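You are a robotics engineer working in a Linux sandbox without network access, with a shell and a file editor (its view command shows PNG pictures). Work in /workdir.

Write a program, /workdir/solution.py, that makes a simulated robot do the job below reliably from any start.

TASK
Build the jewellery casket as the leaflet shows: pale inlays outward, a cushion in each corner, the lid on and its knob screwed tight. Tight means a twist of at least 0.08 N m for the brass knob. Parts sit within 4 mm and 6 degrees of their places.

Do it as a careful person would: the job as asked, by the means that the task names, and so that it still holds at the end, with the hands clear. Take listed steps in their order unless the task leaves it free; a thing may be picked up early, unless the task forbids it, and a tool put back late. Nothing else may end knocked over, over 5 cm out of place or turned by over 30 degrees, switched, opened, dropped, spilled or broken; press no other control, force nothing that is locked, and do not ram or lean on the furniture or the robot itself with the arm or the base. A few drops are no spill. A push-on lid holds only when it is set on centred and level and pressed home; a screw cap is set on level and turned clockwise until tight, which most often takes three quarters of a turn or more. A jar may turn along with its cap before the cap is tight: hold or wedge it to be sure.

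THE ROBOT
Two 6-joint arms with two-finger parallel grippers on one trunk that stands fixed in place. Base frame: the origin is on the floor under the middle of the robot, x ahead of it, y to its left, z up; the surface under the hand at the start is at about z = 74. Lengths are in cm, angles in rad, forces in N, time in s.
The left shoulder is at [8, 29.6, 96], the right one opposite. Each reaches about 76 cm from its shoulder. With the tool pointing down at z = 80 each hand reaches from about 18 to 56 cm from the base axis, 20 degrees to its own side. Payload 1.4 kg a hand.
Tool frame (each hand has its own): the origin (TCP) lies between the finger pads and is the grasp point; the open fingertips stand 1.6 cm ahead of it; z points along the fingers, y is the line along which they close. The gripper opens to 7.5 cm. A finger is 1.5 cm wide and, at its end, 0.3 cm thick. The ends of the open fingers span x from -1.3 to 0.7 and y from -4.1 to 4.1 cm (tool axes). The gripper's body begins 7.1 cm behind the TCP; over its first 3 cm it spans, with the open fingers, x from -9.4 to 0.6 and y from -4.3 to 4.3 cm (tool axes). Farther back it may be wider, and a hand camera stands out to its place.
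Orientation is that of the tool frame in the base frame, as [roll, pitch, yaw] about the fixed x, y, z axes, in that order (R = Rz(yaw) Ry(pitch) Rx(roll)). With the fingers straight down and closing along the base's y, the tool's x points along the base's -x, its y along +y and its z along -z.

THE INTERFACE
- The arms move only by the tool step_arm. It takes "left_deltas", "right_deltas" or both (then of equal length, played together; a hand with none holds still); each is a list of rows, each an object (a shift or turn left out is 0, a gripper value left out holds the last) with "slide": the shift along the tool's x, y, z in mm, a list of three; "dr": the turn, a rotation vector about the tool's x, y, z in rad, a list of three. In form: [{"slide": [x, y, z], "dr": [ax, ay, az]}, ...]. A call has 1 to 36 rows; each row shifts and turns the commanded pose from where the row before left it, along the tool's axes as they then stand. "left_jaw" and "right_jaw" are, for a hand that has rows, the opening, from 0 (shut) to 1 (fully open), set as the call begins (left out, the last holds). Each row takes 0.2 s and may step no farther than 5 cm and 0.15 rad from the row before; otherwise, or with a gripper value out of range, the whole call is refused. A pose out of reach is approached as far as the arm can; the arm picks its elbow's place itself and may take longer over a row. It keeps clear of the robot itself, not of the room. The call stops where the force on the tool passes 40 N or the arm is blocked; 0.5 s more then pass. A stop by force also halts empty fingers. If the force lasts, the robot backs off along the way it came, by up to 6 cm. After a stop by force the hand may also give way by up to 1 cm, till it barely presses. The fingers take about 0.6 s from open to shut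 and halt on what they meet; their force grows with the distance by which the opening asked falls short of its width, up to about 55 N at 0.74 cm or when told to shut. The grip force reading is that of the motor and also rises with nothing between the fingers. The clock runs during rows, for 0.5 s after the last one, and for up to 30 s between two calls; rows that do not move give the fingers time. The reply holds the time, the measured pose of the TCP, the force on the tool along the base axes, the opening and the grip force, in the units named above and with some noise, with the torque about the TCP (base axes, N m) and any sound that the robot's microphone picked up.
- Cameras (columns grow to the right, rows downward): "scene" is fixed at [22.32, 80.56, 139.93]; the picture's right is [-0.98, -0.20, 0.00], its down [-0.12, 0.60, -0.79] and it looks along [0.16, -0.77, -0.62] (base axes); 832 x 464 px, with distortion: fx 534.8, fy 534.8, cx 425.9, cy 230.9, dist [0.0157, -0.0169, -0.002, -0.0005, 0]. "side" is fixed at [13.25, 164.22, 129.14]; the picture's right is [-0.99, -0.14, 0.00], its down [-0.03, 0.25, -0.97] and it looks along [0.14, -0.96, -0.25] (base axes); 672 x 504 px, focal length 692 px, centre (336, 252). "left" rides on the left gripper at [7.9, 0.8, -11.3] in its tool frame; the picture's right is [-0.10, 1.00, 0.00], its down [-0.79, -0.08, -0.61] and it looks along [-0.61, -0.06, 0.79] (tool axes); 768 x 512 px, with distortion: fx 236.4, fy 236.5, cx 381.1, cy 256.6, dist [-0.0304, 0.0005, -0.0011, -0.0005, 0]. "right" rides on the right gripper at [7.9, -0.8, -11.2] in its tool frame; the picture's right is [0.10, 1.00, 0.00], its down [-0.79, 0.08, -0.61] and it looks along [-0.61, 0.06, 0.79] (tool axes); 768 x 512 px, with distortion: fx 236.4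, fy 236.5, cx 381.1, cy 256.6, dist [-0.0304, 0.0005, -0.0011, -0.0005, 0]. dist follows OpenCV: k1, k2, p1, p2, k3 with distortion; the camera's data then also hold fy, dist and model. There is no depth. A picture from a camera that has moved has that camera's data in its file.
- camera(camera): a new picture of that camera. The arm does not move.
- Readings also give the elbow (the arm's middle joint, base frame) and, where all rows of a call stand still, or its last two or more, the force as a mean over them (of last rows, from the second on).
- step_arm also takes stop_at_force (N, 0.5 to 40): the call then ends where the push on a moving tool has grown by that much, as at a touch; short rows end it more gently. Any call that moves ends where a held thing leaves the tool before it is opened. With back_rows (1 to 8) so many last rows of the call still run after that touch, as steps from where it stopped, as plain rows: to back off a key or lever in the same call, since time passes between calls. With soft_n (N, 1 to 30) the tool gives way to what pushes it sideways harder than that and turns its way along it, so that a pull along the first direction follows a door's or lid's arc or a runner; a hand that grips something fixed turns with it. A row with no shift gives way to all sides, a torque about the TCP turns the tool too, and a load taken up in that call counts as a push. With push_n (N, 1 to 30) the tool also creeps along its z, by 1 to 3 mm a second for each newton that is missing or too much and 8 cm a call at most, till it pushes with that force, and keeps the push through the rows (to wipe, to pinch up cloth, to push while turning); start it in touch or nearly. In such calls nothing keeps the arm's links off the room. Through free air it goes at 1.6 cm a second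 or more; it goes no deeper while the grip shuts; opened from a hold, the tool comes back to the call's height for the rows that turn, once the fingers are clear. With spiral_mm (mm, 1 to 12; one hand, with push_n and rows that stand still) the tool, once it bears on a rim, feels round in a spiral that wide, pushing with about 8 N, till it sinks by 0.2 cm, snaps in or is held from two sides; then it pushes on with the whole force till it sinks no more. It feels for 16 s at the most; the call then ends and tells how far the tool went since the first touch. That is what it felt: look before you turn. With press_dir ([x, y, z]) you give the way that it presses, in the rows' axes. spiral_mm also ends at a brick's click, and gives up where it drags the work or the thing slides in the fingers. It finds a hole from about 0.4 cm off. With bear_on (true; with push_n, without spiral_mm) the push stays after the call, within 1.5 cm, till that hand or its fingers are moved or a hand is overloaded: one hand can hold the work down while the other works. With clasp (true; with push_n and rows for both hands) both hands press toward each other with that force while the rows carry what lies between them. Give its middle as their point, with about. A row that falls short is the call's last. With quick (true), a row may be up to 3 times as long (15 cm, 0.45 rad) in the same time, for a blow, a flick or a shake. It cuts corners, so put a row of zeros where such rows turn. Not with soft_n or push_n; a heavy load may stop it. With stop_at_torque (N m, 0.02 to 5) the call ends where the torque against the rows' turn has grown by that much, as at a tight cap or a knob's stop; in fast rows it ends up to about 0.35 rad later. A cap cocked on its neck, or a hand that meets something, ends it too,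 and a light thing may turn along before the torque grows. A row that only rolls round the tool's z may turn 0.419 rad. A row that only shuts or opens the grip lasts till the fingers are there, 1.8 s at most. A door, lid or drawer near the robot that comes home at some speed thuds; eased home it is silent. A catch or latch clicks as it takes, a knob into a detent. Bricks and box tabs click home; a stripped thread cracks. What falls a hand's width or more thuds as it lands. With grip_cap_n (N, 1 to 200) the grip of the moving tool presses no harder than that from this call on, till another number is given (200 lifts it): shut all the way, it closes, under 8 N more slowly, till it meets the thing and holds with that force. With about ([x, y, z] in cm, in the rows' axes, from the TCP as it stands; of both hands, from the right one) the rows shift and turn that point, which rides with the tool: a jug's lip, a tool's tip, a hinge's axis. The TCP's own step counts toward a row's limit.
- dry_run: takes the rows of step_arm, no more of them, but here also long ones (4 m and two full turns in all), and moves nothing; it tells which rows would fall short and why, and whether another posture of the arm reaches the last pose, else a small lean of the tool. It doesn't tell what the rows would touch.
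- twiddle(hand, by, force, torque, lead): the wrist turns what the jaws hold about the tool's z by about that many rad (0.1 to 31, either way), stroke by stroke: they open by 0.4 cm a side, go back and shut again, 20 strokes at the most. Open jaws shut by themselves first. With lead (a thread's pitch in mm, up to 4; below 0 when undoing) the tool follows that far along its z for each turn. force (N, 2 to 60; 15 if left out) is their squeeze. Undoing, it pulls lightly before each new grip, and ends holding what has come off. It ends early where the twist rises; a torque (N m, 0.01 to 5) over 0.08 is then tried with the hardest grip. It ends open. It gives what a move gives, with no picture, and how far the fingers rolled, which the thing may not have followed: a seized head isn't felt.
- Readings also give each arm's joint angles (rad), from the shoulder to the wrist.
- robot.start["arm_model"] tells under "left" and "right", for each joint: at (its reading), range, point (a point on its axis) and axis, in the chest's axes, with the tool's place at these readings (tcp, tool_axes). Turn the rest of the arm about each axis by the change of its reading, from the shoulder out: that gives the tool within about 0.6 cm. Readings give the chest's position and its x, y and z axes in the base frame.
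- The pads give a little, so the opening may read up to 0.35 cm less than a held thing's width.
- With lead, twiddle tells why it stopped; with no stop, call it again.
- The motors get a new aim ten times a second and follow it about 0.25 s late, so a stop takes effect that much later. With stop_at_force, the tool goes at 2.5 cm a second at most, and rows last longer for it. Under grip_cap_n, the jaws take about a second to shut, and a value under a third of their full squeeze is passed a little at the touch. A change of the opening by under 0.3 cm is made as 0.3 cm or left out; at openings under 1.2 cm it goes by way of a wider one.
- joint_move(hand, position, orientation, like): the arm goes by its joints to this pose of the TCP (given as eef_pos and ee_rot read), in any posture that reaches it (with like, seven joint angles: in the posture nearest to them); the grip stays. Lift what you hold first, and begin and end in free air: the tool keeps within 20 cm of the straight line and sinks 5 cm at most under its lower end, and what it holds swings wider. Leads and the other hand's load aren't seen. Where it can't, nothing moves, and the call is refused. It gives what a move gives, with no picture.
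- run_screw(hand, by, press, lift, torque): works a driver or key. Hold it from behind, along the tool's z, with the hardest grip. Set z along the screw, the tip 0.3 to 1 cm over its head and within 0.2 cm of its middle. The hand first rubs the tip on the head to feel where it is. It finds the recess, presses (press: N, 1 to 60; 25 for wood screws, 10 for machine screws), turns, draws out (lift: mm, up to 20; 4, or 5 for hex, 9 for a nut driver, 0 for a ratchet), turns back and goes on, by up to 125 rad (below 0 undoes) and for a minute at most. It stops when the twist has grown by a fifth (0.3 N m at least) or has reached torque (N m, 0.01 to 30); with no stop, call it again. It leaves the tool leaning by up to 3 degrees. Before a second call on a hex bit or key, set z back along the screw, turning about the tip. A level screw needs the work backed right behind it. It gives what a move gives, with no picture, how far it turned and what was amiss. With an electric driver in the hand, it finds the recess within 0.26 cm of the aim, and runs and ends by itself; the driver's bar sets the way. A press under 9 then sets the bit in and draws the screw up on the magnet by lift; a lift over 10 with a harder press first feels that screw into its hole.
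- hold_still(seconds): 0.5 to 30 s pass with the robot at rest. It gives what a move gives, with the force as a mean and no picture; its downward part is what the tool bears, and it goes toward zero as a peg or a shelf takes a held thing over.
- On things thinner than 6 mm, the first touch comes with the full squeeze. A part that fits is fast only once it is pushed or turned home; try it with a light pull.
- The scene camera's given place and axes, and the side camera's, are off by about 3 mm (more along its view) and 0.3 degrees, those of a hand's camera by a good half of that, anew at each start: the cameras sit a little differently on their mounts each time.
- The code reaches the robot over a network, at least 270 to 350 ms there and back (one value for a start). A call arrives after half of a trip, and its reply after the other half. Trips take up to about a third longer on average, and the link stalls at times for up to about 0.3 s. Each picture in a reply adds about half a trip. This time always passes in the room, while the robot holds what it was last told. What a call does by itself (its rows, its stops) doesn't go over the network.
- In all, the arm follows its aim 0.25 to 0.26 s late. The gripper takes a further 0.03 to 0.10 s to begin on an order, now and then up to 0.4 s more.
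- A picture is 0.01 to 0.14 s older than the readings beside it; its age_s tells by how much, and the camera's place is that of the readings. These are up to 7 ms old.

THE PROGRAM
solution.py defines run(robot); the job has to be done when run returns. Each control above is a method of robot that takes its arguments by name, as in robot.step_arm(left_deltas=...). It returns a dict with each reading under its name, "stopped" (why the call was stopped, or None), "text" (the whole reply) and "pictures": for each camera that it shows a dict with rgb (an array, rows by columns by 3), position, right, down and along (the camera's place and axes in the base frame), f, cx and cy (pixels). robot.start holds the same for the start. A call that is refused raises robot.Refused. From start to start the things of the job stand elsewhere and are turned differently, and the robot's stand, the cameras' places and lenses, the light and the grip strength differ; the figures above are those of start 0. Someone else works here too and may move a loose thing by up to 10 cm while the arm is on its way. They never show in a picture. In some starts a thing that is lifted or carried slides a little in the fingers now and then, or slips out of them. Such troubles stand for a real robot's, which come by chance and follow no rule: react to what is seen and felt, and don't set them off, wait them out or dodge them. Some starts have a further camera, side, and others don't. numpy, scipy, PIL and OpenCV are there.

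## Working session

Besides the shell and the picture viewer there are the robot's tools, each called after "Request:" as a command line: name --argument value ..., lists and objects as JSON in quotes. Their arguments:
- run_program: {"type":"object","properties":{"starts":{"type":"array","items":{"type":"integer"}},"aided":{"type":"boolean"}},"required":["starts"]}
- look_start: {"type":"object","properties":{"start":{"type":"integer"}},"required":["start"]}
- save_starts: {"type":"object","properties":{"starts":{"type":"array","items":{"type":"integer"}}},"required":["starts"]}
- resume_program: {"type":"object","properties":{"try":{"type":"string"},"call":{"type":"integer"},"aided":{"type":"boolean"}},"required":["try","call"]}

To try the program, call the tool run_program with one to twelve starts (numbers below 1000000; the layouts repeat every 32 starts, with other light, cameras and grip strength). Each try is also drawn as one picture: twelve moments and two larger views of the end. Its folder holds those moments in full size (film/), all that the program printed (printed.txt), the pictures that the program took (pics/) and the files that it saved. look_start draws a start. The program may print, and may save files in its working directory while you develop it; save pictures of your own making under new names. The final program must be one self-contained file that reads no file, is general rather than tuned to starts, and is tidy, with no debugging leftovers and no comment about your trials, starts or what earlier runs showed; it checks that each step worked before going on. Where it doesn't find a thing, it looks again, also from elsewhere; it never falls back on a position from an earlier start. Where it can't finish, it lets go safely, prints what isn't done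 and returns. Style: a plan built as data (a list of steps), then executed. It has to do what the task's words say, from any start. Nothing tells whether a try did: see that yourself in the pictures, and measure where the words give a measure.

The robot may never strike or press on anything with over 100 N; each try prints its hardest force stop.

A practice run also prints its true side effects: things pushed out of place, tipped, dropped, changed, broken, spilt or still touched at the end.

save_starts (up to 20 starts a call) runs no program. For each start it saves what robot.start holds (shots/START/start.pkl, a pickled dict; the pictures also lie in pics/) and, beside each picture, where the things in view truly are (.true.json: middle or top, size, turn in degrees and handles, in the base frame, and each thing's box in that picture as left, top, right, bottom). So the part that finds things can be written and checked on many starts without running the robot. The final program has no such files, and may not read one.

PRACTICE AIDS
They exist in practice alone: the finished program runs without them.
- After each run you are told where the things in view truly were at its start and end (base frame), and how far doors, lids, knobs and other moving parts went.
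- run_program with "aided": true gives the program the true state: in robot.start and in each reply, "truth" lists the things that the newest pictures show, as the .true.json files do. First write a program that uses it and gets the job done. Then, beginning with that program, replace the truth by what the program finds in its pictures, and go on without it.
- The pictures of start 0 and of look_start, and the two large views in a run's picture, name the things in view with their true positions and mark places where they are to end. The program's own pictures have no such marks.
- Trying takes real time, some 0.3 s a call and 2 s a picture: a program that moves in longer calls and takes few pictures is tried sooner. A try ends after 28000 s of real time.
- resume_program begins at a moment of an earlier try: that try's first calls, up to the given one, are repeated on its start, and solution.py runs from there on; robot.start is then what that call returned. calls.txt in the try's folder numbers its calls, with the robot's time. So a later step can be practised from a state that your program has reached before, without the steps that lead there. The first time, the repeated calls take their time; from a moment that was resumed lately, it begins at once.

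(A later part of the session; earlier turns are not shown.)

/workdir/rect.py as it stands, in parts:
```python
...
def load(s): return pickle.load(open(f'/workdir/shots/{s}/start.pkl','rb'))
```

```bash
cd /workdir; cat dev/vis0.py; cat dev/model0.py
```

```text
import numpy as np, cv2
from scipy.spatial.transform import Rotation as Rot
AIR,TABLE,BEECH,FELT,WALNUT,VELVET,MAPLE,BRASS,BLACK,UNKNOWN=range(10)
COLOURS=np.array([(1,1,1),(215,185,125),(215,170,105),(75,110,75),(115,72,42),(145,45,52),(220,190,125),(190,150,50),(35,35,35),(128,128,128)],float)
def frame(R=None,p=(0,0,0)):
    T=np.eye(4); T[:3,3]=p
    if R is not None: T[:3,:3]=R
    return T
def inv(T): return frame(T[:3,:3].T,-T[:3,:3].T@T[:3,3])
def apply(T,P): return np.asarray(P)@T[:3,:3].T+T[:3,3]
def expm(v): return Rot.from_rotvec(v).as_matrix()
def logm(R): return Rot.from_matrix(R).as_rotvec()
def box(x,y,z,m):
    x,y,z=[(-a,a) if np.isscalar(a) else sorted(a) for a in (x,y,z)]
    return (np.array([x[0],y[0],z[0]],float),np.array([x[1],y[1],z[1]],float),m)
def cut(boxes,*voids):
    for vlo,vhi,_ in voids:
        out=[]
        for lo,hi,m in boxes:
            if (np.minimum(hi,vhi)-np.maximum(lo,vlo)<=1e-6).any(): out.append((lo,hi,m)); continue
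            lo,hi=lo.copy(),hi.copy()
            for a in (2,0,1):
                if vlo[a]>lo[a]+1e-6: h=hi.copy(); h[a]=vlo[a]; out.append((lo.copy(),h,m)); lo[a]=vlo[a]
                if vhi[a]<hi[a]-1e-6: l=lo.copy(); l[a]=vhi[a]; out.append((l,hi.copy(),m)); hi[a]=vhi[a]
        boxes=out
    return boxes
class Shape:
    def __init__(s,boxes,spacing=0.5,edges=True):
        s.lo=np.array([b[0] for b in boxes]); s.hi=np.array([b[1] for b in boxes]); s.mat=np.array([b[2] for b in boxes])
        s.bounds=np.array([s.lo.min(0),s.hi.max(0)])
        if not edges: s.P=np.zeros((0,3)); s.D=np.zeros((0,3)); s.B=np.zeros(0,int); s.F=np.zeros((0,3)); return
        B,F,A=[],[],[]
        for i,size in enumerate(s.hi-s.lo):
            for a in range(3):
                if size[a]<0.12 or size[a]>100: continue
                n=int(max(1,round(min(size[a]/spacing,(size[a]/spacing)**.75*1.7))))
                for u,v in ((0,0),(0,1),(1,0),(1,1)):
                    f=np.zeros((n,3)); f[:,a]=(np.arange(n)+.5)/n; f[:,(a+1)%3]=u; f[:,(a+2)%3]=v
                    F.append(f); B+=[i]*n; A+=[a]*n
        B,F,A=np.array(B),np.vstack(F),np.array(A); P=s.lo[B]+F*(s.hi-s.lo)[B]; E=np.eye(3)
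        m=np.stack([s.material(P+.02*(u*E[(A+1)%3]+v*E[(A+2)%3])) for u,v in ((1,1),(1,-1),(-1,-1),(-1,1))],1)
        air=(m==AIR).sum(1); solid=np.sort(m,1)
        keep=(air==1)|(air==3)|((air==2)&(solid[:,2]!=solid[:,3]))
        idx=np.flatnonzero(keep); idx=idx[np.unique(np.round(P[idx]/(.5*spacing)+.13),axis=0,return_index=True)[1]]
        s.P,s.D,s.B,s.F=P[idx],E[A[idx]],B[idx],F[idx]
    def material(s,P):
        inside=((P[:,None]>s.lo)&(P[:,None]<s.hi)).all(2)
        last=inside.shape[1]-1-inside[:,::-1].argmax(1)
        return np.where(inside.any(1),s.mat[last],AIR)
    def cast(s,o,d):
        k=1/np.where(np.abs(d)<1e-9,1e-9,d)
        a,b=(s.bounds[0]-o)*k,(s.bounds[1]-o)*k
        near=np.flatnonzero(np.minimum(a,b).max(1)<np.maximum(a,b).min(1)); k=k[near]
        best=np.full(len(near),np.inf); mat=np.zeros(len(near),int); axis=np.zeros(len(near),int)
        for lo,hi,m in zip(s.lo,s.hi,s.mat):
            a,b=(lo-o)*k,(hi-o)*k; enter=np.minimum(a,b); leave=np.maximum(a,b)
            t=np.maximum(np.maximum(enter[:,0],enter[:,1]),enter[:,2])
            hit=np.flatnonzero((t<np.minimum(np.minimum(leave[:,0],leave[:,1]),leave[:,2]))&(t>0)&(t<best+1e-4))
            best[hit]=t[hit]; mat[hit]=m; axis[hit]=enter[hit].argmax(1)
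        ok=np.isfinite(best)
        return near[ok],best[ok],mat[ok],axis[ok]
class Body:
    def __init__(s,name,shape,T): s.name,s.shape,s.T=name,shape,T
def cast(bodies,o,d):
    n=len(d); t=np.full(n,1e4); mat=np.full(n,UNKNOWN); who=np.full(n,-1); N=np.zeros((n,3))
    for j,b in enumerate(bodies):
        R=b.T[:3,:3]; dl=d@R
        i,tt,m,ax=b.shape.cast((o-b.T[:3,3])@R,dl); k=tt<t[i]; i,ax=i[k],ax[k]
        t[i],mat[i],who[i]=tt[k],m[k],j; N[i]=-np.sign(dl[i,ax])[:,None]*R.T[ax]
    return t,mat,who,N
class View:
    def __init__(s,pic):
        s.rgb=pic['rgb'].astype(np.float32); s.f=np.array([pic['f'],pic.get('fy',pic['f'])]); s.c=np.array([pic['cx'],pic['cy']])
        s.dist=np.array(pic.get('dist',np.zeros(5)),float)
        U,_,V=np.linalg.svd(np.stack([pic['right'],pic['down'],pic['along']],1))
        s.told=frame(U@V,pic['position']); s.T=s.told.copy(); s.h,s.w=s.rgb.shape[:2]; s.mask=np.zeros((s.h,s.w),bool)
    def pixels(s,C):
        z=np.maximum(C[...,2],1e-3); x,y=np.clip(C[...,0]/z,-2.6,2.6),np.clip(C[...,1]/z,-2.6,2.6)
        k1,k2,p1,p2,k3=s.dist; r=x*x+y*y; g=1+r*(k1+r*(k2+r*k3))
        return np.stack([x*g+2*p1*x*y+p2*(r+2*x*x),y*g+p1*(r+2*y*y)+2*p2*x*y],-1)*s.f+s.c
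    def project(s,P): return s.pixels(apply(inv(s.T),P))
    def rays(s,uv):
        C=np.ones((len(uv),3)); C[:,:2]=(uv-s.c)/s.f
        for _ in range(6): C[:,:2]+=(uv-s.pixels(C))/s.f
        return C@s.T[:3,:3].T
    def seen(s,P,margin=3):
        C=apply(inv(s.T),P); uv=s.pixels(C)
        ok=(C[:,2]>2)&(np.hypot(*(C[:,:2]/np.maximum(C[:,2:],1e-3)*s.f/(s.w,s.h)).T)<.9)&(uv>margin).all(1)&(uv<(s.w-1-margin,s.h-1-margin)).all(1)
        i=uv[ok].astype(int); ok[ok]=~s.mask[i[:,1],i[:,0]]
        return ok
    def sample(s,uv):
        uv=uv.astype(np.float32); return cv2.remap(s.rgb,uv[...,0],uv[...,1],cv2.INTER_LINEAR,borderMode=cv2.BORDER_REPLICATE)
def tone(c):
    l=np.log(c+12); return np.stack([l.mean(-1),2.5*(l[...,1]-l[...,0])],-1)
def visible_edges(view,bodies,which,room=2.0):
    P=np.vstack([apply(bodies[j].T,bodies[j].shape.P) for j in which]); D=np.vstack([bodies[j].shape.D@bodies[j].T[:3,:3].T for j in which])
    owner=np.concatenate([np.full(len(bodies[j].shape.P),j) for j in which]); index=np.concatenate([np.arange(len(bodies[j].shape.P)) for j in which])
    o=view.T[:3,3]; i=np.flatnonzero(view.seen(P)); d=P[i]-o
    i=i[cast(bodies,o,d)[0]>1-.03/np.linalg.norm(d,axis=1)]
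    uv=view.project(P[i]); t=view.project(P[i]+.01*D[i])-uv; t/=np.linalg.norm(t,axis=1)[:,None]+1e-12; n=t[:,::-1]*(1,-1)
    offs=np.array([-room,-.25,.25,room])
    _,mat,who,N=cast(bodies,o,view.rays((uv[:,None]+offs[:,None]*n[:,None]).reshape(-1,2)))
    mat,who,N=mat.reshape(-1,4),who.reshape(-1,4),N.reshape(-1,4,3)
    same=lambda a,b:(mat[:,a]==mat[:,b])&((N[:,a]*N[:,b]).sum(1)>.9)
    shade=tone(COLOURS[mat[:,1:3]]*(.55+.45*N[:,1:3,2:].clip(-.5,1))); e=shade[:,1]-shade[:,0]
    ok=same(0,1)&same(2,3)&(np.linalg.norm(e,axis=1)>.2)&(mat!=UNKNOWN).all(1)
    i=i[ok]
    return dict(P=P[i],n=n[ok],e=e[ok],owner=owner[i],index=index[i],mat=mat[ok,1:3])
def find_edges(view,E,reach):
    uv=view.project(E['P']); n=E['n']; t=n[:,::-1]*(-1,1); h=.5 if reach<9 else 1.; k=int(round(1.5/h)) if reach<9 else 2
    s=np.arange(-round(reach/h)-k-1,round(reach/h)+k+2)*h
    line=uv[:,None]+s[:,None]*n[:,None]
    c=sum(view.sample(line+a*t[:,None]) for a in (-1.2,0,1.2))/3
    f=tone(c); size=np.linalg.norm(E['e'],axis=1)[:,None]; e=E['e']/size
    g=f[:,2*k:]-f[:,:-2*k]; along=(g*e[:,None]).sum(2); score=along-.4*np.abs(g[...,0]*e[:,1:]-g[...,1]*e[:,:1])
    s=s[k:-k]; peak=np.zeros(score.shape,bool); peak[:,1:-1]=(score[:,1:-1]>=score[:,:-2])&(score[:,1:-1]>score[:,2:])
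    worth=np.where(peak,np.minimum(score/size,1)*np.exp(-.5*(s/reach)**2),0); j=worth.argmax(1); r=np.arange(len(j))
    good=(worth[r,j]>.2)&(score[r,j]>.12)
    at=uv+s[j][:,None]*n
    if reach<9:
        q=np.arange(-5,6)*.5
        for _ in range(2):
            c=sum(view.sample(at[:,None]+q[:,None]*n[:,None]+a*t[:,None]) for a in (-1.2,0,1.2))/3
            step=c[:,8]-c[:,2]; w=np.maximum(((c[:,1:]-c[:,:-1])*step[:,None]).sum(2),0)**2*np.hanning(12)[1:-1]
            at=at+((w*(q[1:]-.25)).sum(1)/(w.sum(1)+1e-9))[:,None]*n
    return at,np.where(good,np.minimum(worth[r,j]*1.5,1),0)
def moved(T,x): return frame(T[:3,:3]@expm(x[3:]),T[:3,3]+T[:3,:3]@x[:3])
def fit_camera(view,bodies,which,reaches=(24,12,6,3,2),sig=(1.,.1)):
    T0=view.T.copy(); W=np.diag([1/sig[0]]*3+[1/sig[1]]*3)
    for reach in reaches:
        E=visible_edges(view,bodies,which)
        if len(E['P'])<20: return None
        at,w0=find_edges(view,E,reach)
        res=lambda T:((view.pixels(apply(inv(T),E['P']))-at)*E['n']).sum(1)
        for scale in (reach/2,reach/3,reach/5,max(reach/8,.4)):
            r=res(view.T); J=np.stack([(res(moved(view.T,d*1e-4))-r)/1e-4 for d in np.eye(6)],1)
            w=w0/(1+(r/scale)**2)**2/max(scale,1)**2; d=inv(T0)@view.T; x=np.r_[d[:3,3],logm(d[:3,:3])]
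            H=J.T@(J*w[:,None])+W@W; view.T=moved(view.T,-np.linalg.solve(H,J.T@(w*r)+W@W@x))
    r=res(view.T); E.update(at=at,w=w0,r=r); return dict(E=E,share=float(((np.abs(r)<1)&(w0>0)).mean()),n=len(r),rms=float(np.median(np.abs(r[w0>0]))))
def draw(view,bodies,s=2,E=None):
    im=cv2.resize((255*(view.rgb/255)**.7).astype(np.uint8),None,fx=s,fy=s,interpolation=cv2.INTER_CUBIC)[...,::-1].copy()
    if E is None:
        E=visible_edges(view,bodies,range(len(bodies)),.3); cols=[(255,255,0)]*len(E['P'])
    else: cols=[(255,255,0) if abs(r)<1 and w>0 else (255,0,255) for r,w in zip(E['r'],E['w'])]
    for p,c in zip(view.project(E['P']),cols): cv2.circle(im,tuple(np.round(((p+.5)*s-.5)*16).astype(int)),12,c,-1,cv2.LINE_AA,4)
    return im
def colour_maps(view,blur=2):
    l=np.log(cv2.GaussianBlur(view.rgb,(0,0),1.2)+6)
    green=np.clip((np.minimum(l[...,1]-l[...,0]+.03,l[...,1]-l[...,2]-.05))/.08,0,1)
    red=np.clip((l[...,0]-2*l[...,1]+l[...,2]-.5)/.2,0,1)
    return cv2.GaussianBlur(np.stack([green,red],-1),(0,0),blur)
def coarse(view,bodies,span=.14):
    uv=np.stack(np.meshgrid(np.arange(4,view.w,9),np.arange(4,view.h,9)),-1).reshape(-1,2)
    uv=uv[~view.mask[uv[:,1],uv[:,0]]].astype(float); d=view.rays(uv); t,mat,_,_=cast(bodies,view.T[:3,3],d)
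    k=(mat!=UNKNOWN)&(t<90); P=(view.T[:3,3]+t[:,None]*d)[k]; want=np.stack([np.where(mat[k]==FELT,1,-1),np.where(mat[k]==VELVET,2,-1)],1)
    maps=colour_maps(view,3); maps[view.mask]=0; valid=(~view.mask).astype(np.float32)
    maps=np.dstack([maps,valid])
    def score(T):
        uv=view.pixels(apply(inv(T),P)).astype(np.float32)[None]; m=cv2.remap(maps,uv[...,0],uv[...,1],cv2.INTER_LINEAR)[0]
        return ((2*m[:,:2]-m[:,2:])*want).sum()/max(m[:,2].sum(),.7*len(P))
    for step,n in ((span/3,3),(span/7,1),(span/14,1)):
        grid=np.stack(np.meshgrid(*[np.arange(-n,n+1)*step]*3),-1).reshape(-1,3)
        view.T=max((moved(view.T,np.r_[0,0,0,g]) for g in grid),key=score)
from vis0 import *
G=dict(mx0=-20.8,mx1=11.2,my0=-36.,my1=37.5,mb=.6,mz=75.1,bz=75.06,
 bx=7.2,by=9.6,bt=76.4,hx=5.6,hy=8.0,hs=.5,vx=4.7,vy=6.6,cw=.9,cg=.05,cz=75.8,clx=2.8,cly=5.2,
 sx=-15.6,sy=0.,sw=1.4,sl=9.8,sz=76.1,sp=5.4,ss=.5,
 rx0=8.1,rp=4.3,ry=24.5,rz=76.0,rw=.42,re=.42,
 L=7.45,S=5.05,pt=.35,ph=5.,LD=7.9,SD=5.5,dt=.2,dh=3.4,ie=1.6,iz0=1.6,iz1=3.5,
 lx=3.4,ly=-25.,lw=6.8,ll=9.2,lz0=77.0,lz1=77.8,liw=4.4,lil=6.8,gy=2.75,gw=.24,gd=.2,sd=1.7,
 pw=.9,pg=.41,pd=.5,pH=6.25,tH=1.,tw=.45)
G.update({'mx0': -20.514, 'mx1': 11.452, 'my0': -37.042, 'my1': 37.046, 'mb': 0.684, 'mz': 75.1, 'bz': 75.06, 'bx': 7.199, 'by': 9.605, 'bt': 76.676, 'hx': 5.616, 'hy': 8.017, 'hs': 0.463, 'vx': 5.007, 'vy': 6.916, 'cw': 0.986, 'cg': 0.076, 'cz': 75.843, 'clx': 3.49, 'cly': 4.995, 'sx': -15.526, 'sy': 0.751, 'sw': 1.406, 'sl': 9.676, 'sz': 76.4, 'sp': 5.512, 'ss': 0.484, 'rx0': 8.369, 'rp': 4.3, 'ry': 24.55, 'rz': 76.08, 'rw': 0.536, 're': 0.602, 'L': 7.47, 'S': 5.07, 'pt': 0.35, 'ph': 5.0, 'LD': 7.9, 'SD': 5.5, 'dt': 0.2, 'dh': 3.4, 'ie': 1.565, 'iz0': 1.776, 'iz1': 3.284, 'lx': 3.731, 'ly': -25.05, 'lw': 6.8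, 'll': 9.2, 'lz0': 77.191, 'lz1': 77.719, 'liw': 4.232, 'lil': 6.62, 'gy': 2.604, 'gw': 0.25, 'gd': 0.3, 'sd': 1.667, 'pw': 0.875, 'pg': 0.4, 'pd': 0.4, 'pH': 6.255, 'tH': 1.306, 'tw': 0.43, 'x0': -0.011, 'x1': -0.024, 'x2': -0.033, 'x3': -0.011, 'y0': 0.043, 'y1': 0.022, 'y2': 0.053, 'y3': -0.062, 'a0': 0.0, 'a1': -0.024, 'a2': 0.01, 'a3': -0.0})
def post_boxes(g):
    return cut([box(g['pw'],g['pw'],(g['tH'],g['pH']),WALNUT)],box((g['pd']-g['pw'],-2),g['pg'],(g['tH'],9),AIR),box(g['pg'],(g['pd']-g['pw'],-2),(g['tH'],9),AIR))+[box(g['tw'],g['tw'],(0,g['tH']),WALNUT)]
def panel_boxes(g,L,gs):
    return cut([box(g['pt'],L,(0,g['ph']),WALNUT)],*[box((g['pt']-g['gd'],1),(y-g['gw'],y+g['gw']),(-1,9),AIR) for y in gs])+[box((-g['pt'],-g['pt']+.05),L-g['ie'],(g['iz0'],g['iz1']),MAPLE)]
def build(g,base0=(45.,10.)):
    kit=[box(150,150,(70,74),TABLE),box((g['mx0'],g['mx1']),(g['my0'],g['my1']),(74,g['bz']),BEECH),box((g['mx0']+g['mb'],g['mx1']-g['mb']),(g['my0']+g['mb'],g['my1']-g['mb']),(74.5,g['mz']),FELT)]
    kit+=cut([box(g['bx'],g['by'],(g['mz'],g['bt']),WALNUT)],*[box((a*g['hx']-g['hs'],a*g['hx']+g['hs']),(b*g['hy']-g['hs'],b*g['hy']+g['hs']),(70,80),AIR) for a in(-1,1) for b in(-1,1)])
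    kit+=[box(g['vx'],g['vy'],(g['bt']-.1,g['bt']),VELVET)]
    for a in (-1,1):
        kit+=[box((a*(g['bx']+g['cg']),a*(g['bx']+g['cg']+g['cw'])),g['cly'],(g['mz'],g['cz']),BEECH),box(g['clx'],(a*(g['by']+g['cg']),a*(g['by']+g['cg']+g['cw'])),(g['mz'],g['cz']),BEECH)]
    kit+=cut([box((g['sx']-g['sw'],g['sx']+g['sw']),(g['sy']-g['sl'],g['sy']+g['sl']),(g['mz'],g['sz']),BEECH)],*[box((g['sx']-g['ss'],g['sx']+g['ss']),(g['sy']+k*g['sp']-g['ss'],g['sy']+k*g['sp']+g['ss']),(70,80),AIR) for k in(-1.5,-.5,.5,1.5)])
    out={}
    for k,(L,t) in enumerate([('L','pt')]*2+[('S','pt')]*2+[('LD','dt')]+[('SD','dt')]*2):
        x=g['rx0']-k*g['rp']; L,t=g[L],g[t]
        kit+=cut([box((x-t-g['rw'],x+t+g['rw']),(g['ry']-L-g['re'],g['ry']+L+g['re']),(g['mz'],g['rz']),BEECH)],box((x-t-.05,x+t+.05),(g['ry']-L-.05,g['ry']+L+.05),(70,80),AIR))
        if k<4: b=panel_boxes(g,L,[-g['gy'],g['gy']] if k<2 else [0])
        elif k==4: b=cut([box(t,L,(0,g['dh']),MAPLE)],*[box(1,(y-g['gw'],y+g['gw']),(g['sd'],9),AIR) for y in(-g['gy'],g['gy'])])
        else: b=cut([box(t,L,(0,g['dh']),MAPLE)],box(1,g['gw'],(-1,g['sd']),AIR))
        out[f'p{k}']=(b,frame(None,(x,g['ry'],g['mz'])))
    out['kit']=(kit,np.eye(4))
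    out['lid']=([box(g['lw'],g['ll'],(g['lz0'],g['lz1']),WALNUT),box(g['liw'],g['lil'],(g['lz1']-.05,g['lz1']),MAPLE)],frame(None,(g['lx'],g['ly'],0)))
    for k,(x,y,z,a) in enumerate([(40.5,25.8,75.1,7),(26.6,26.7,75.1,-94),(22.3,26.8,74,-10),(23.7,-16.6,74,-48)]):
        out[f'post{k}']=(post_boxes(g),frame(expm([0,0,np.radians(a)+g.get(f'a{k}',0)]),(x-base0[0]+g.get(f'x{k}',0),y-base0[1]+g.get(f'y{k}',0),z if z<75 else g['mz'])))
    return out
def bodies_of(g): return [Body(n,Shape(b,.35 if 'post' in n else .5),T) for n,(b,T) in build(g).items()]
def hand_mask(side):
    m=np.zeros((512,768),np.uint8); P=np.array([(321,222),(330,232),(330,360),(385,360),(385,330),(447,328),(439,220),(448,214),(545,292),(575,340),(530,430),(480,512),(308,512),(258,420),(212,338),(250,290)])
    if side=='right': P=P*(-1,1)+(762,0)
    cv2.fillPoly(m,[P.astype(np.int32)],1); return cv2.dilate(m,np.ones((7,7)))>0
```

View /workdir/start0/pics/000_scene.png

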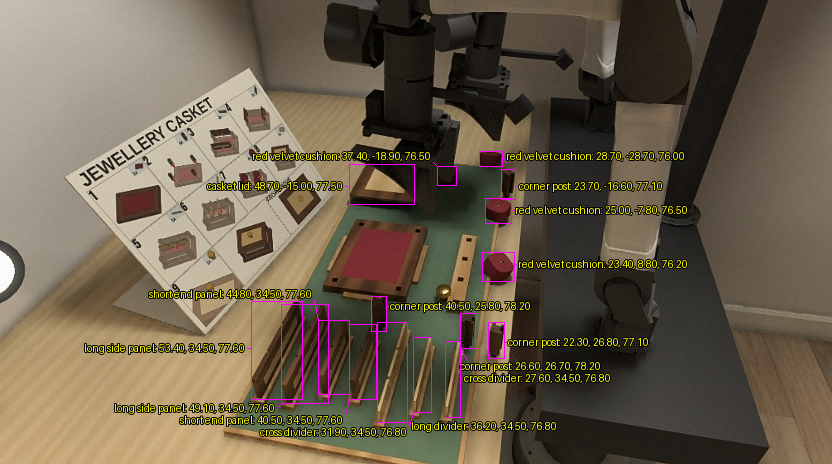

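View /workdir/start0/pics/000_left.png

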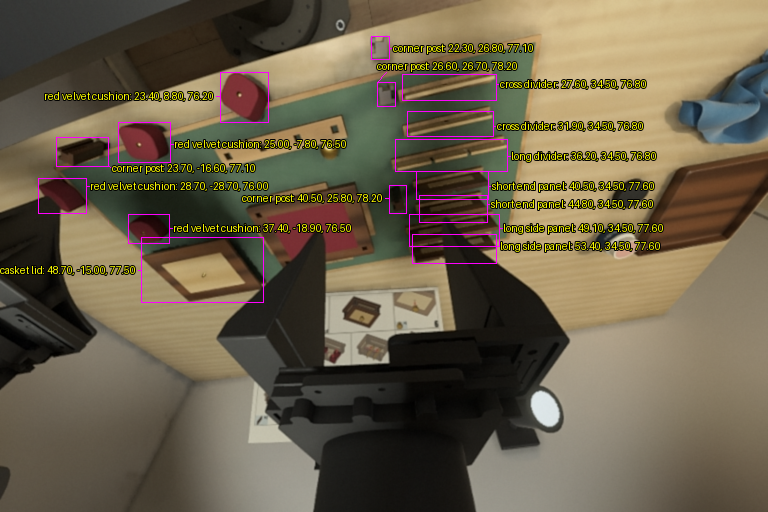

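```bash
cd /workdir; cat a8.py; cat solution.py; cat truth.py crop.py rect.py; ls v runs/005_start0 runs/005_start0/pics | head -120
```

```text
import sys; sys.path.insert(0,'dev')
from model0 import *
from kin0 import *
np.set_printoptions(precision=2,suppress=True,linewidth=200)
g,Ts=pickle.load(open('v/ba.pkl','rb')); B=bodies_of(g); S=frame(None,(45,10,0))
L=pickle.load(open('runs/004_start0/log.pkl','rb'))
K={h:Kin(L['start']['arm_model'][h],np.array([0,0,96.])) for h in('left','right')}
def jac(k,q):
    p,R=k.fk(q); return np.array([np.r_[(k.fk(q+d*1e-6)[0]-p),logm(k.fk(q+d*1e-6)[1]@R.T)]/1e-6 for d in np.eye(6)]).T
Ts=dict(Ts); i=-1; b={h:np.zeros(6) for h in K}; last={h:K[h].q0 for h in K}; data={h:[] for h in K}
for e in L['log']:
    if e['kind']=='go':
        h=e['h']; q=K[h].ik(*pose(e['r'],h)); b[h]=np.clip(b[h]+(q-last[h])/.0035,-1,1); last[h]=q
    elif e['tag']=='view':
        i+=1
        if i not in Ts: continue
        h=e['c']; v=View(e['pic']); p,R=pose(e['r'],h); Tt=S@Ts[i]@inv(v.told)@frame(R,p); q=last[h]; J=jac(K[h],q)
        a=np.cumsum(q[1:4]); t4=np.sin(a[2])*.3+R[:,2]@rz(q[0])[:,0]*.7; t5=R[:,2]@rz(q[0])[:,1]
        F=dict(off=J,tool=np.r_[R,np.zeros((3,3))],world=np.eye(6)[:,:3],back=J*b[h],flex=np.c_[J[:,1]*np.sin(a[0]),J[:,1]*np.sin(a[1]),J[:,2]*np.sin(a[1]),J[:,3]*t4,J[:,4]*t5],rot=np.eye(6)[:,3:5],lin=J*(q-[0,.5,1.5,1.1,0,0]))
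        data[h].append((F,np.r_[Tt[:3,3]-p,logm(Tt[:3,:3]@R.T)]))
sig=dict(off=.05,tool=1,world=.5,back=.003,flex=.01,rot=.005,lin=.01); W=np.array([10]*3+[200]*3)
for keys in (['off','tool','world'],['off','tool','world','back'],['off','tool','world','back','flex'],['off','tool','world','back','flex','rot','lin']):
  for h in K:
    A=np.array([np.hstack([F[k]*sig[k] for k in keys]) for F,_ in data[h]])*W[:,None]; y=np.array([y for _,y in data[h]])*W
    def fit(m): a=A[m].reshape(-1,A.shape[2]); return np.linalg.solve(a.T@a+np.eye(a.shape[1]),a.T@y[m].ravel())
    r=np.array([A[i]@fit(np.arange(len(A))!=i)-y[i] for i in range(len(A))])/W
    print(keys[-1],h,'loo mm',r[:,:3].std(0)*10,'deg',np.degrees(r[:,3:].std(0)), (fit(np.arange(len(A)))*np.concatenate([[sig[k]*(1 if k in('tool','world') else 1000)]*data[h][0][0][k].shape[1] for k in keys])).round(1) if keys[-1]=='flex' else '')
import sys; sys.path.insert(0,'/workdir/dev')
from kin0 import *
def run(robot):
    g=Rig(robot); go=g.go; pic=g.pic
    go('right',[28,-35,98],ori()); go('left',[44,14,92],ori(),extra=2)
    k=g.kin['left']
    go('left',[44,14,86],ori(0,10),extra=2)
    for jaw in (1,.7,.4,.25,.1,0,1):
        go('left',*g.cmd['left'],extra=4,left_jaw=jaw); pic('left','jaw')
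    go('right',[44,-5,100],ori(90,45),extra=2); pic('right','grip'); pic('left','grip')
    go('left',[44,14,88],ori(-80,0),extra=2); pic('right','grip'); pic('left','grip')
    go('left',[44,14,88],ori(80,0),extra=2); pic('right','grip'); pic('left','grip')
    go('right',[28,-35,98],ori()); go('left',[44,14,88],ori(0,10),extra=2)
    q=k.ik(*g.cmd['left'])
    def tri(n): return [1]*n+[-1]*(2*n)+[1]*n
    for tag,st,n in (('a',[.0015,.004,0,.003,.003,.003],14),('b',[0,0,.003,0,0,0],16),('c',[.004,.012,0,.008,.008,.008],8),('d',[0,0,.01,0,0,0],8)):
        for s in tri(n):
            q=q+s*np.array(st); go('left',*k.fk(q)); g.log[-1]['tag']=tag
    p0,R0=g.cmd['left']
    for q3 in (.4,.3,.2,.1,.05,.01):
        qq=np.array([-.2,1.45-q3/2,q3,1.5-q3/2,0,0]); p,R=k.fk(qq)
        print(q3,p.round(1),robot.dry_run(left_deltas=rows_to(p0,R0,p,R))['text'][:150])
    for q3 in (.4,.3,.2,.1,.05,.2,.1,.4):
        qq=np.array([.1,1.35-q3/2,q3,1.6-q3/2,0,0]); r=go('left',*k.fk(qq),extra=1); print(q3,(k.fromread(r['left_joint angles'])-qq).round(3),r['text'].split('\n')[0][:100],[x for x in r if 'short' in x])
    g.save()
import json,glob
def things(s):
    out=[]
    for f in sorted(glob.glob(f'/workdir/shots/{s}/pics/*.true.json')):
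        for t in json.load(open(f))['things']:
            if not any(o['name']==t['name'] and o.get('centre')==t.get('centre') for o in out): out.append(t)
    return out
import cv2,sys,numpy as np
def sheet(items,out='v/a.png',W=480,H=360,cols=4,gamma=0.6):
    ims=[]
    for f,cx,cy,w in items:
        im=cv2.imread(f) if isinstance(f,str) else f[...,::-1]
        s=W/w; M=np.array([[s,0,W/2-s*cx],[0,s,H/2-s*cy]])
        c=cv2.warpAffine(np.ascontiguousarray(im),M,(W,H),flags=cv2.INTER_CUBIC)
        ims.append((255*(c/255.)**gamma).astype(np.uint8))
    ims+=[ims[0]*0]*(-len(ims)%cols)
    cv2.imwrite(out,np.vstack([np.hstack(ims[i:i+cols]) for i in range(0,len(ims),cols)]))
import numpy as np, cv2, pickle
def proj(c,P):
    P=np.asarray(P,float); d=P-np.array(c['position'])
    z=d@np.array(c['along']); x=d@np.array(c['right'])/z; y=d@np.array(c['down'])/z
    if 'dist' in c:
        k1,k2,p1,p2,k3=c['dist']; r2=x*x+y*y; f=1+k1*r2+k2*r2*r2+k3*r2**3
        x,y=x*f+2*p1*x*y+p2*(r2+2*x*x), y*f+p1*(r2+2*y*y)+2*p2*x*y
    return np.stack([c['f']*x+c['cx'],c.get('fy',c['f'])*y+c['cy']],-1)
def ortho(c,x0,x1,y0,y1,z,s=10,rgb=None):
    xs=np.arange(x1,x0,-1/s); ys=np.arange(y1,y0,-1/s)
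    X,Y=np.meshgrid(xs,ys,indexing='ij')
    uv=proj(c,np.stack([X,Y,np.full_like(X,z)],-1)).astype(np.float32)
    return cv2.remap(c['rgb'] if rgb is None else rgb,uv[...,0],uv[...,1],cv2.INTER_CUBIC)
def load(s): return pickle.load(open(f'/workdir/shots/{s}/start.pkl','rb'))
runs/005_start0:
calls.txt
film
film.png
log.pkl
pics
printed.txt
solution.py

runs/005_start0/pics:
000_left.json
000_left.png
000_right.json
000_right.png
000_scene.json
000_scene.png
000_side.json
000_side.png
006_left.json
006_left.png
009_left.json
009_left.png
011_left.json
011_left.png
014_left.json
014_left.png
016_left.json
016_left.png
019_left.json
019_left.png
021_left.json
021_left.png
024_right.json
024_right.png
025_left.json
025_left.png
027_right.json
027_right.png
029_left.json
029_left.png
032_right.json
032_right.png
033_left.json
033_left.png

v:
Ts.pkl
a.png
b.png
ba.pkl
c.png
d.png
o0.png
o1.png
view0.png
view1.png
view10.png
view11.png
view12.png
view13.png
view14.png
view15.png
view16.png
view17.png
view18.png
view19.png
view2.png
view20.png
view21.png
view22.png
view23.png
view24.png
view25.png
view26.png
view27.png
view28.png
view29.png
view3.png
view30.png
view31.png
view32.png
view33.png
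view4.png
view5.png
view6.png
view7.png
view8.png
view9.png
```

```bash
cd /workdir; python -c "
import pickle,cv2,numpy as np
L=pickle.load(open('runs/004_start0/log.pkl','rb'))
P=[e for e in L['log'] if e['kind']=='pic' and e['tag']=='view']
for i,e in enumerate(P): print(i,e['c'],e['r'][e['c']+'_eef_pos'],e['r'][e['c']+'_ee_rot'])
print(L['log'][0]['r']['text']); print(list(L['log'][0]['r']))
L=pickle.load(open('runs/005_start0/log.pkl','rb'))
P=[e for e in L['log'] if e['kind']=='pic' and e['tag']=='jaw']
ims=[cv2.resize((255*(e['pic']['rgb'][130:400,200:580,::-1]/255)**.6).astype(np.uint8),None,fx=1.8,fy=1.8,interpolation=cv2.INTER_CUBIC) for e in [P[0],P[2],P[4],P[5]]]
print([e['r']['left_finger_gap'] for e in P])
cv2.imwrite('v/a.png',np.vstack([np.hstack(ims[:2]),np.hstack(ims[2:])]))
"
```

```text
0 left [45.63, 10.85, 83.7] [3.126, -0.005, 3.133]
1 left [49.65, 9.62, 85.65] [-3.131, 0.028, -3.136]
2 left [38.54, 10.15, 81.34] [3.133, 0.45, 3.12]
3 left [41.58, 10.16, 83.47] [-3.081, 0.028, -1.937]
4 left [41.83, 12.66, 82.64] [3.103, -0.002, 1.942]
5 left [43.8, 11.94, 85.43] [3.096, 0.152, 1.403]
6 left [36.25, 8.44, 88.55] [3.129, 0.012, 2.611]
7 left [29.61, 10.35, 84.13] [3.138, 0.019, 3.134]
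8 left [29.65, 12.24, 81.24] [-3.138, 0.367, -2.805]
9 left [29.46, 12.2, 87.3] [-3.129, 0.061, -2.784]
10 left [31.01, 33.16, 84.19] [3.131, 0.064, -3.128]
11 left [34.66, 35.04, 83.56] [-3.137, 0.548, -3.124]
12 left [42.51, 35.25, 84.33] [-3.131, 0.503, 3.138]
13 left [48.65, 35.36, 84.92] [-3.124, 0.072, 3.14]
14 left [44.54, 37.82, 83.56] [3.115, 0.017, 1.586]
15 left [36.95, 40.4, 83.43] [3.1, 0.335, 1.565]
16 left [28.8, 39.76, 83.36] [3.1, 0.196, 1.558]
17 left [35.3, 38.22, 83.92] [3.094, 0.197, 1.379]
18 left [26.25, 31.98, 91.32] [3.096, 0.021, 2.817]
19 left [43.6, 20.2, 92.99] [3.075, 0.831, -2.822]
20 left [51.2, 23.26, 87.89] [3.079, 0.85, -2.791]
21 left [55.83, 12.46, 95.22] [3.133, 0.946, -2.937]
22 left [32.03, 19.66, 94.64] [3.109, 0.263, -2.784]
23 left [17.83, 33.0, 94.94] [3.104, 0.156, -2.745]
24 right [39.58, -15.48, 90.2] [-3.14, -0.003, -3.135]
25 right [47.68, -14.81, 83.37] [3.142, 0.005, 3.133]
26 right [41.84, -15.01, 82.28] [-3.131, 0.667, -3.121]
27 right [44.72, -21.96, 82.23] [-3.131, 0.683, -1.743]
28 right [46.91, -16.79, 88.49] [-3.131, 0.023, -1.559]
29 right [42.05, 0.21, 86.59] [3.14, 0.026, -1.906]
30 right [29.74, -14.44, 87.85] [3.124, -0.005, -1.925]
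31 right [28.65, -21.1, 85.34] [-3.112, 0.585, -1.382]
32 right [27.75, -20.02, 91.78] [3.133, 0.01, -2.086]
33 right [29.64, -24.82, 97.72] [3.133, -0.002, -3.117]
time_s: 3.1
left_eef_pos: [31.64, 24.18, 102.2]
left_ee_rot: [3.128, 0.005, 3.135]
left_contact_force: [-0.2, -1.0, -0.4]
left_torque: [0.03, 0.01, -0.01]
left_finger_gap: 7.49
left_finger_force: 0.0
left_joint angles: [0.201, 0.14, 0.0, 1.508, 1.492, 1.585, 0.192]
left_elbow: [11.49, 28.93, 122.09]
right_eef_pos: [27.68, -34.91, 97.8]
right_ee_rot: [-3.126, -0.002, 3.112]
right_contact_force: [-4.7, 2.5, -3.2]
right_torque: [-0.09, -0.04, -0.09]
right_finger_gap: 7.49
right_finger_force: 0.0
right_joint angles: [-0.182, -0.024, 0.0, 1.859, 1.307, 1.587, -0.152]
right_elbow: [7.3, -30.19, 122.42]
right joints allow a turn about the tool's z of: [2.443, -1.92]
chest position: [0.0, 0.01, 96.0]
chest axes: [[1.0, 0.0, 0.0], [0.0, 1.0, 0.0], [0.0, 0.0, 1.0]]
['stopped', 'text', 'time_s', 'left_eef_pos', 'left_ee_rot', 'left_contact_force', 'left_torque', 'left_finger_gap', 'left_finger_force', 'left_joint angles', 'left_elbow', 'right_eef_pos', 'right_ee_rot', 'right_contact_force', 'right_torque', 'right_finger_gap', 'right_finger_force', 'right_joint angles', 'right_elbow', "right joints allow a turn about the tool's z of", 'chest position', 'chest axes']
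[7.49, 5.3, 2.99, 1.9, 0.81, 0.0, 7.49]
```

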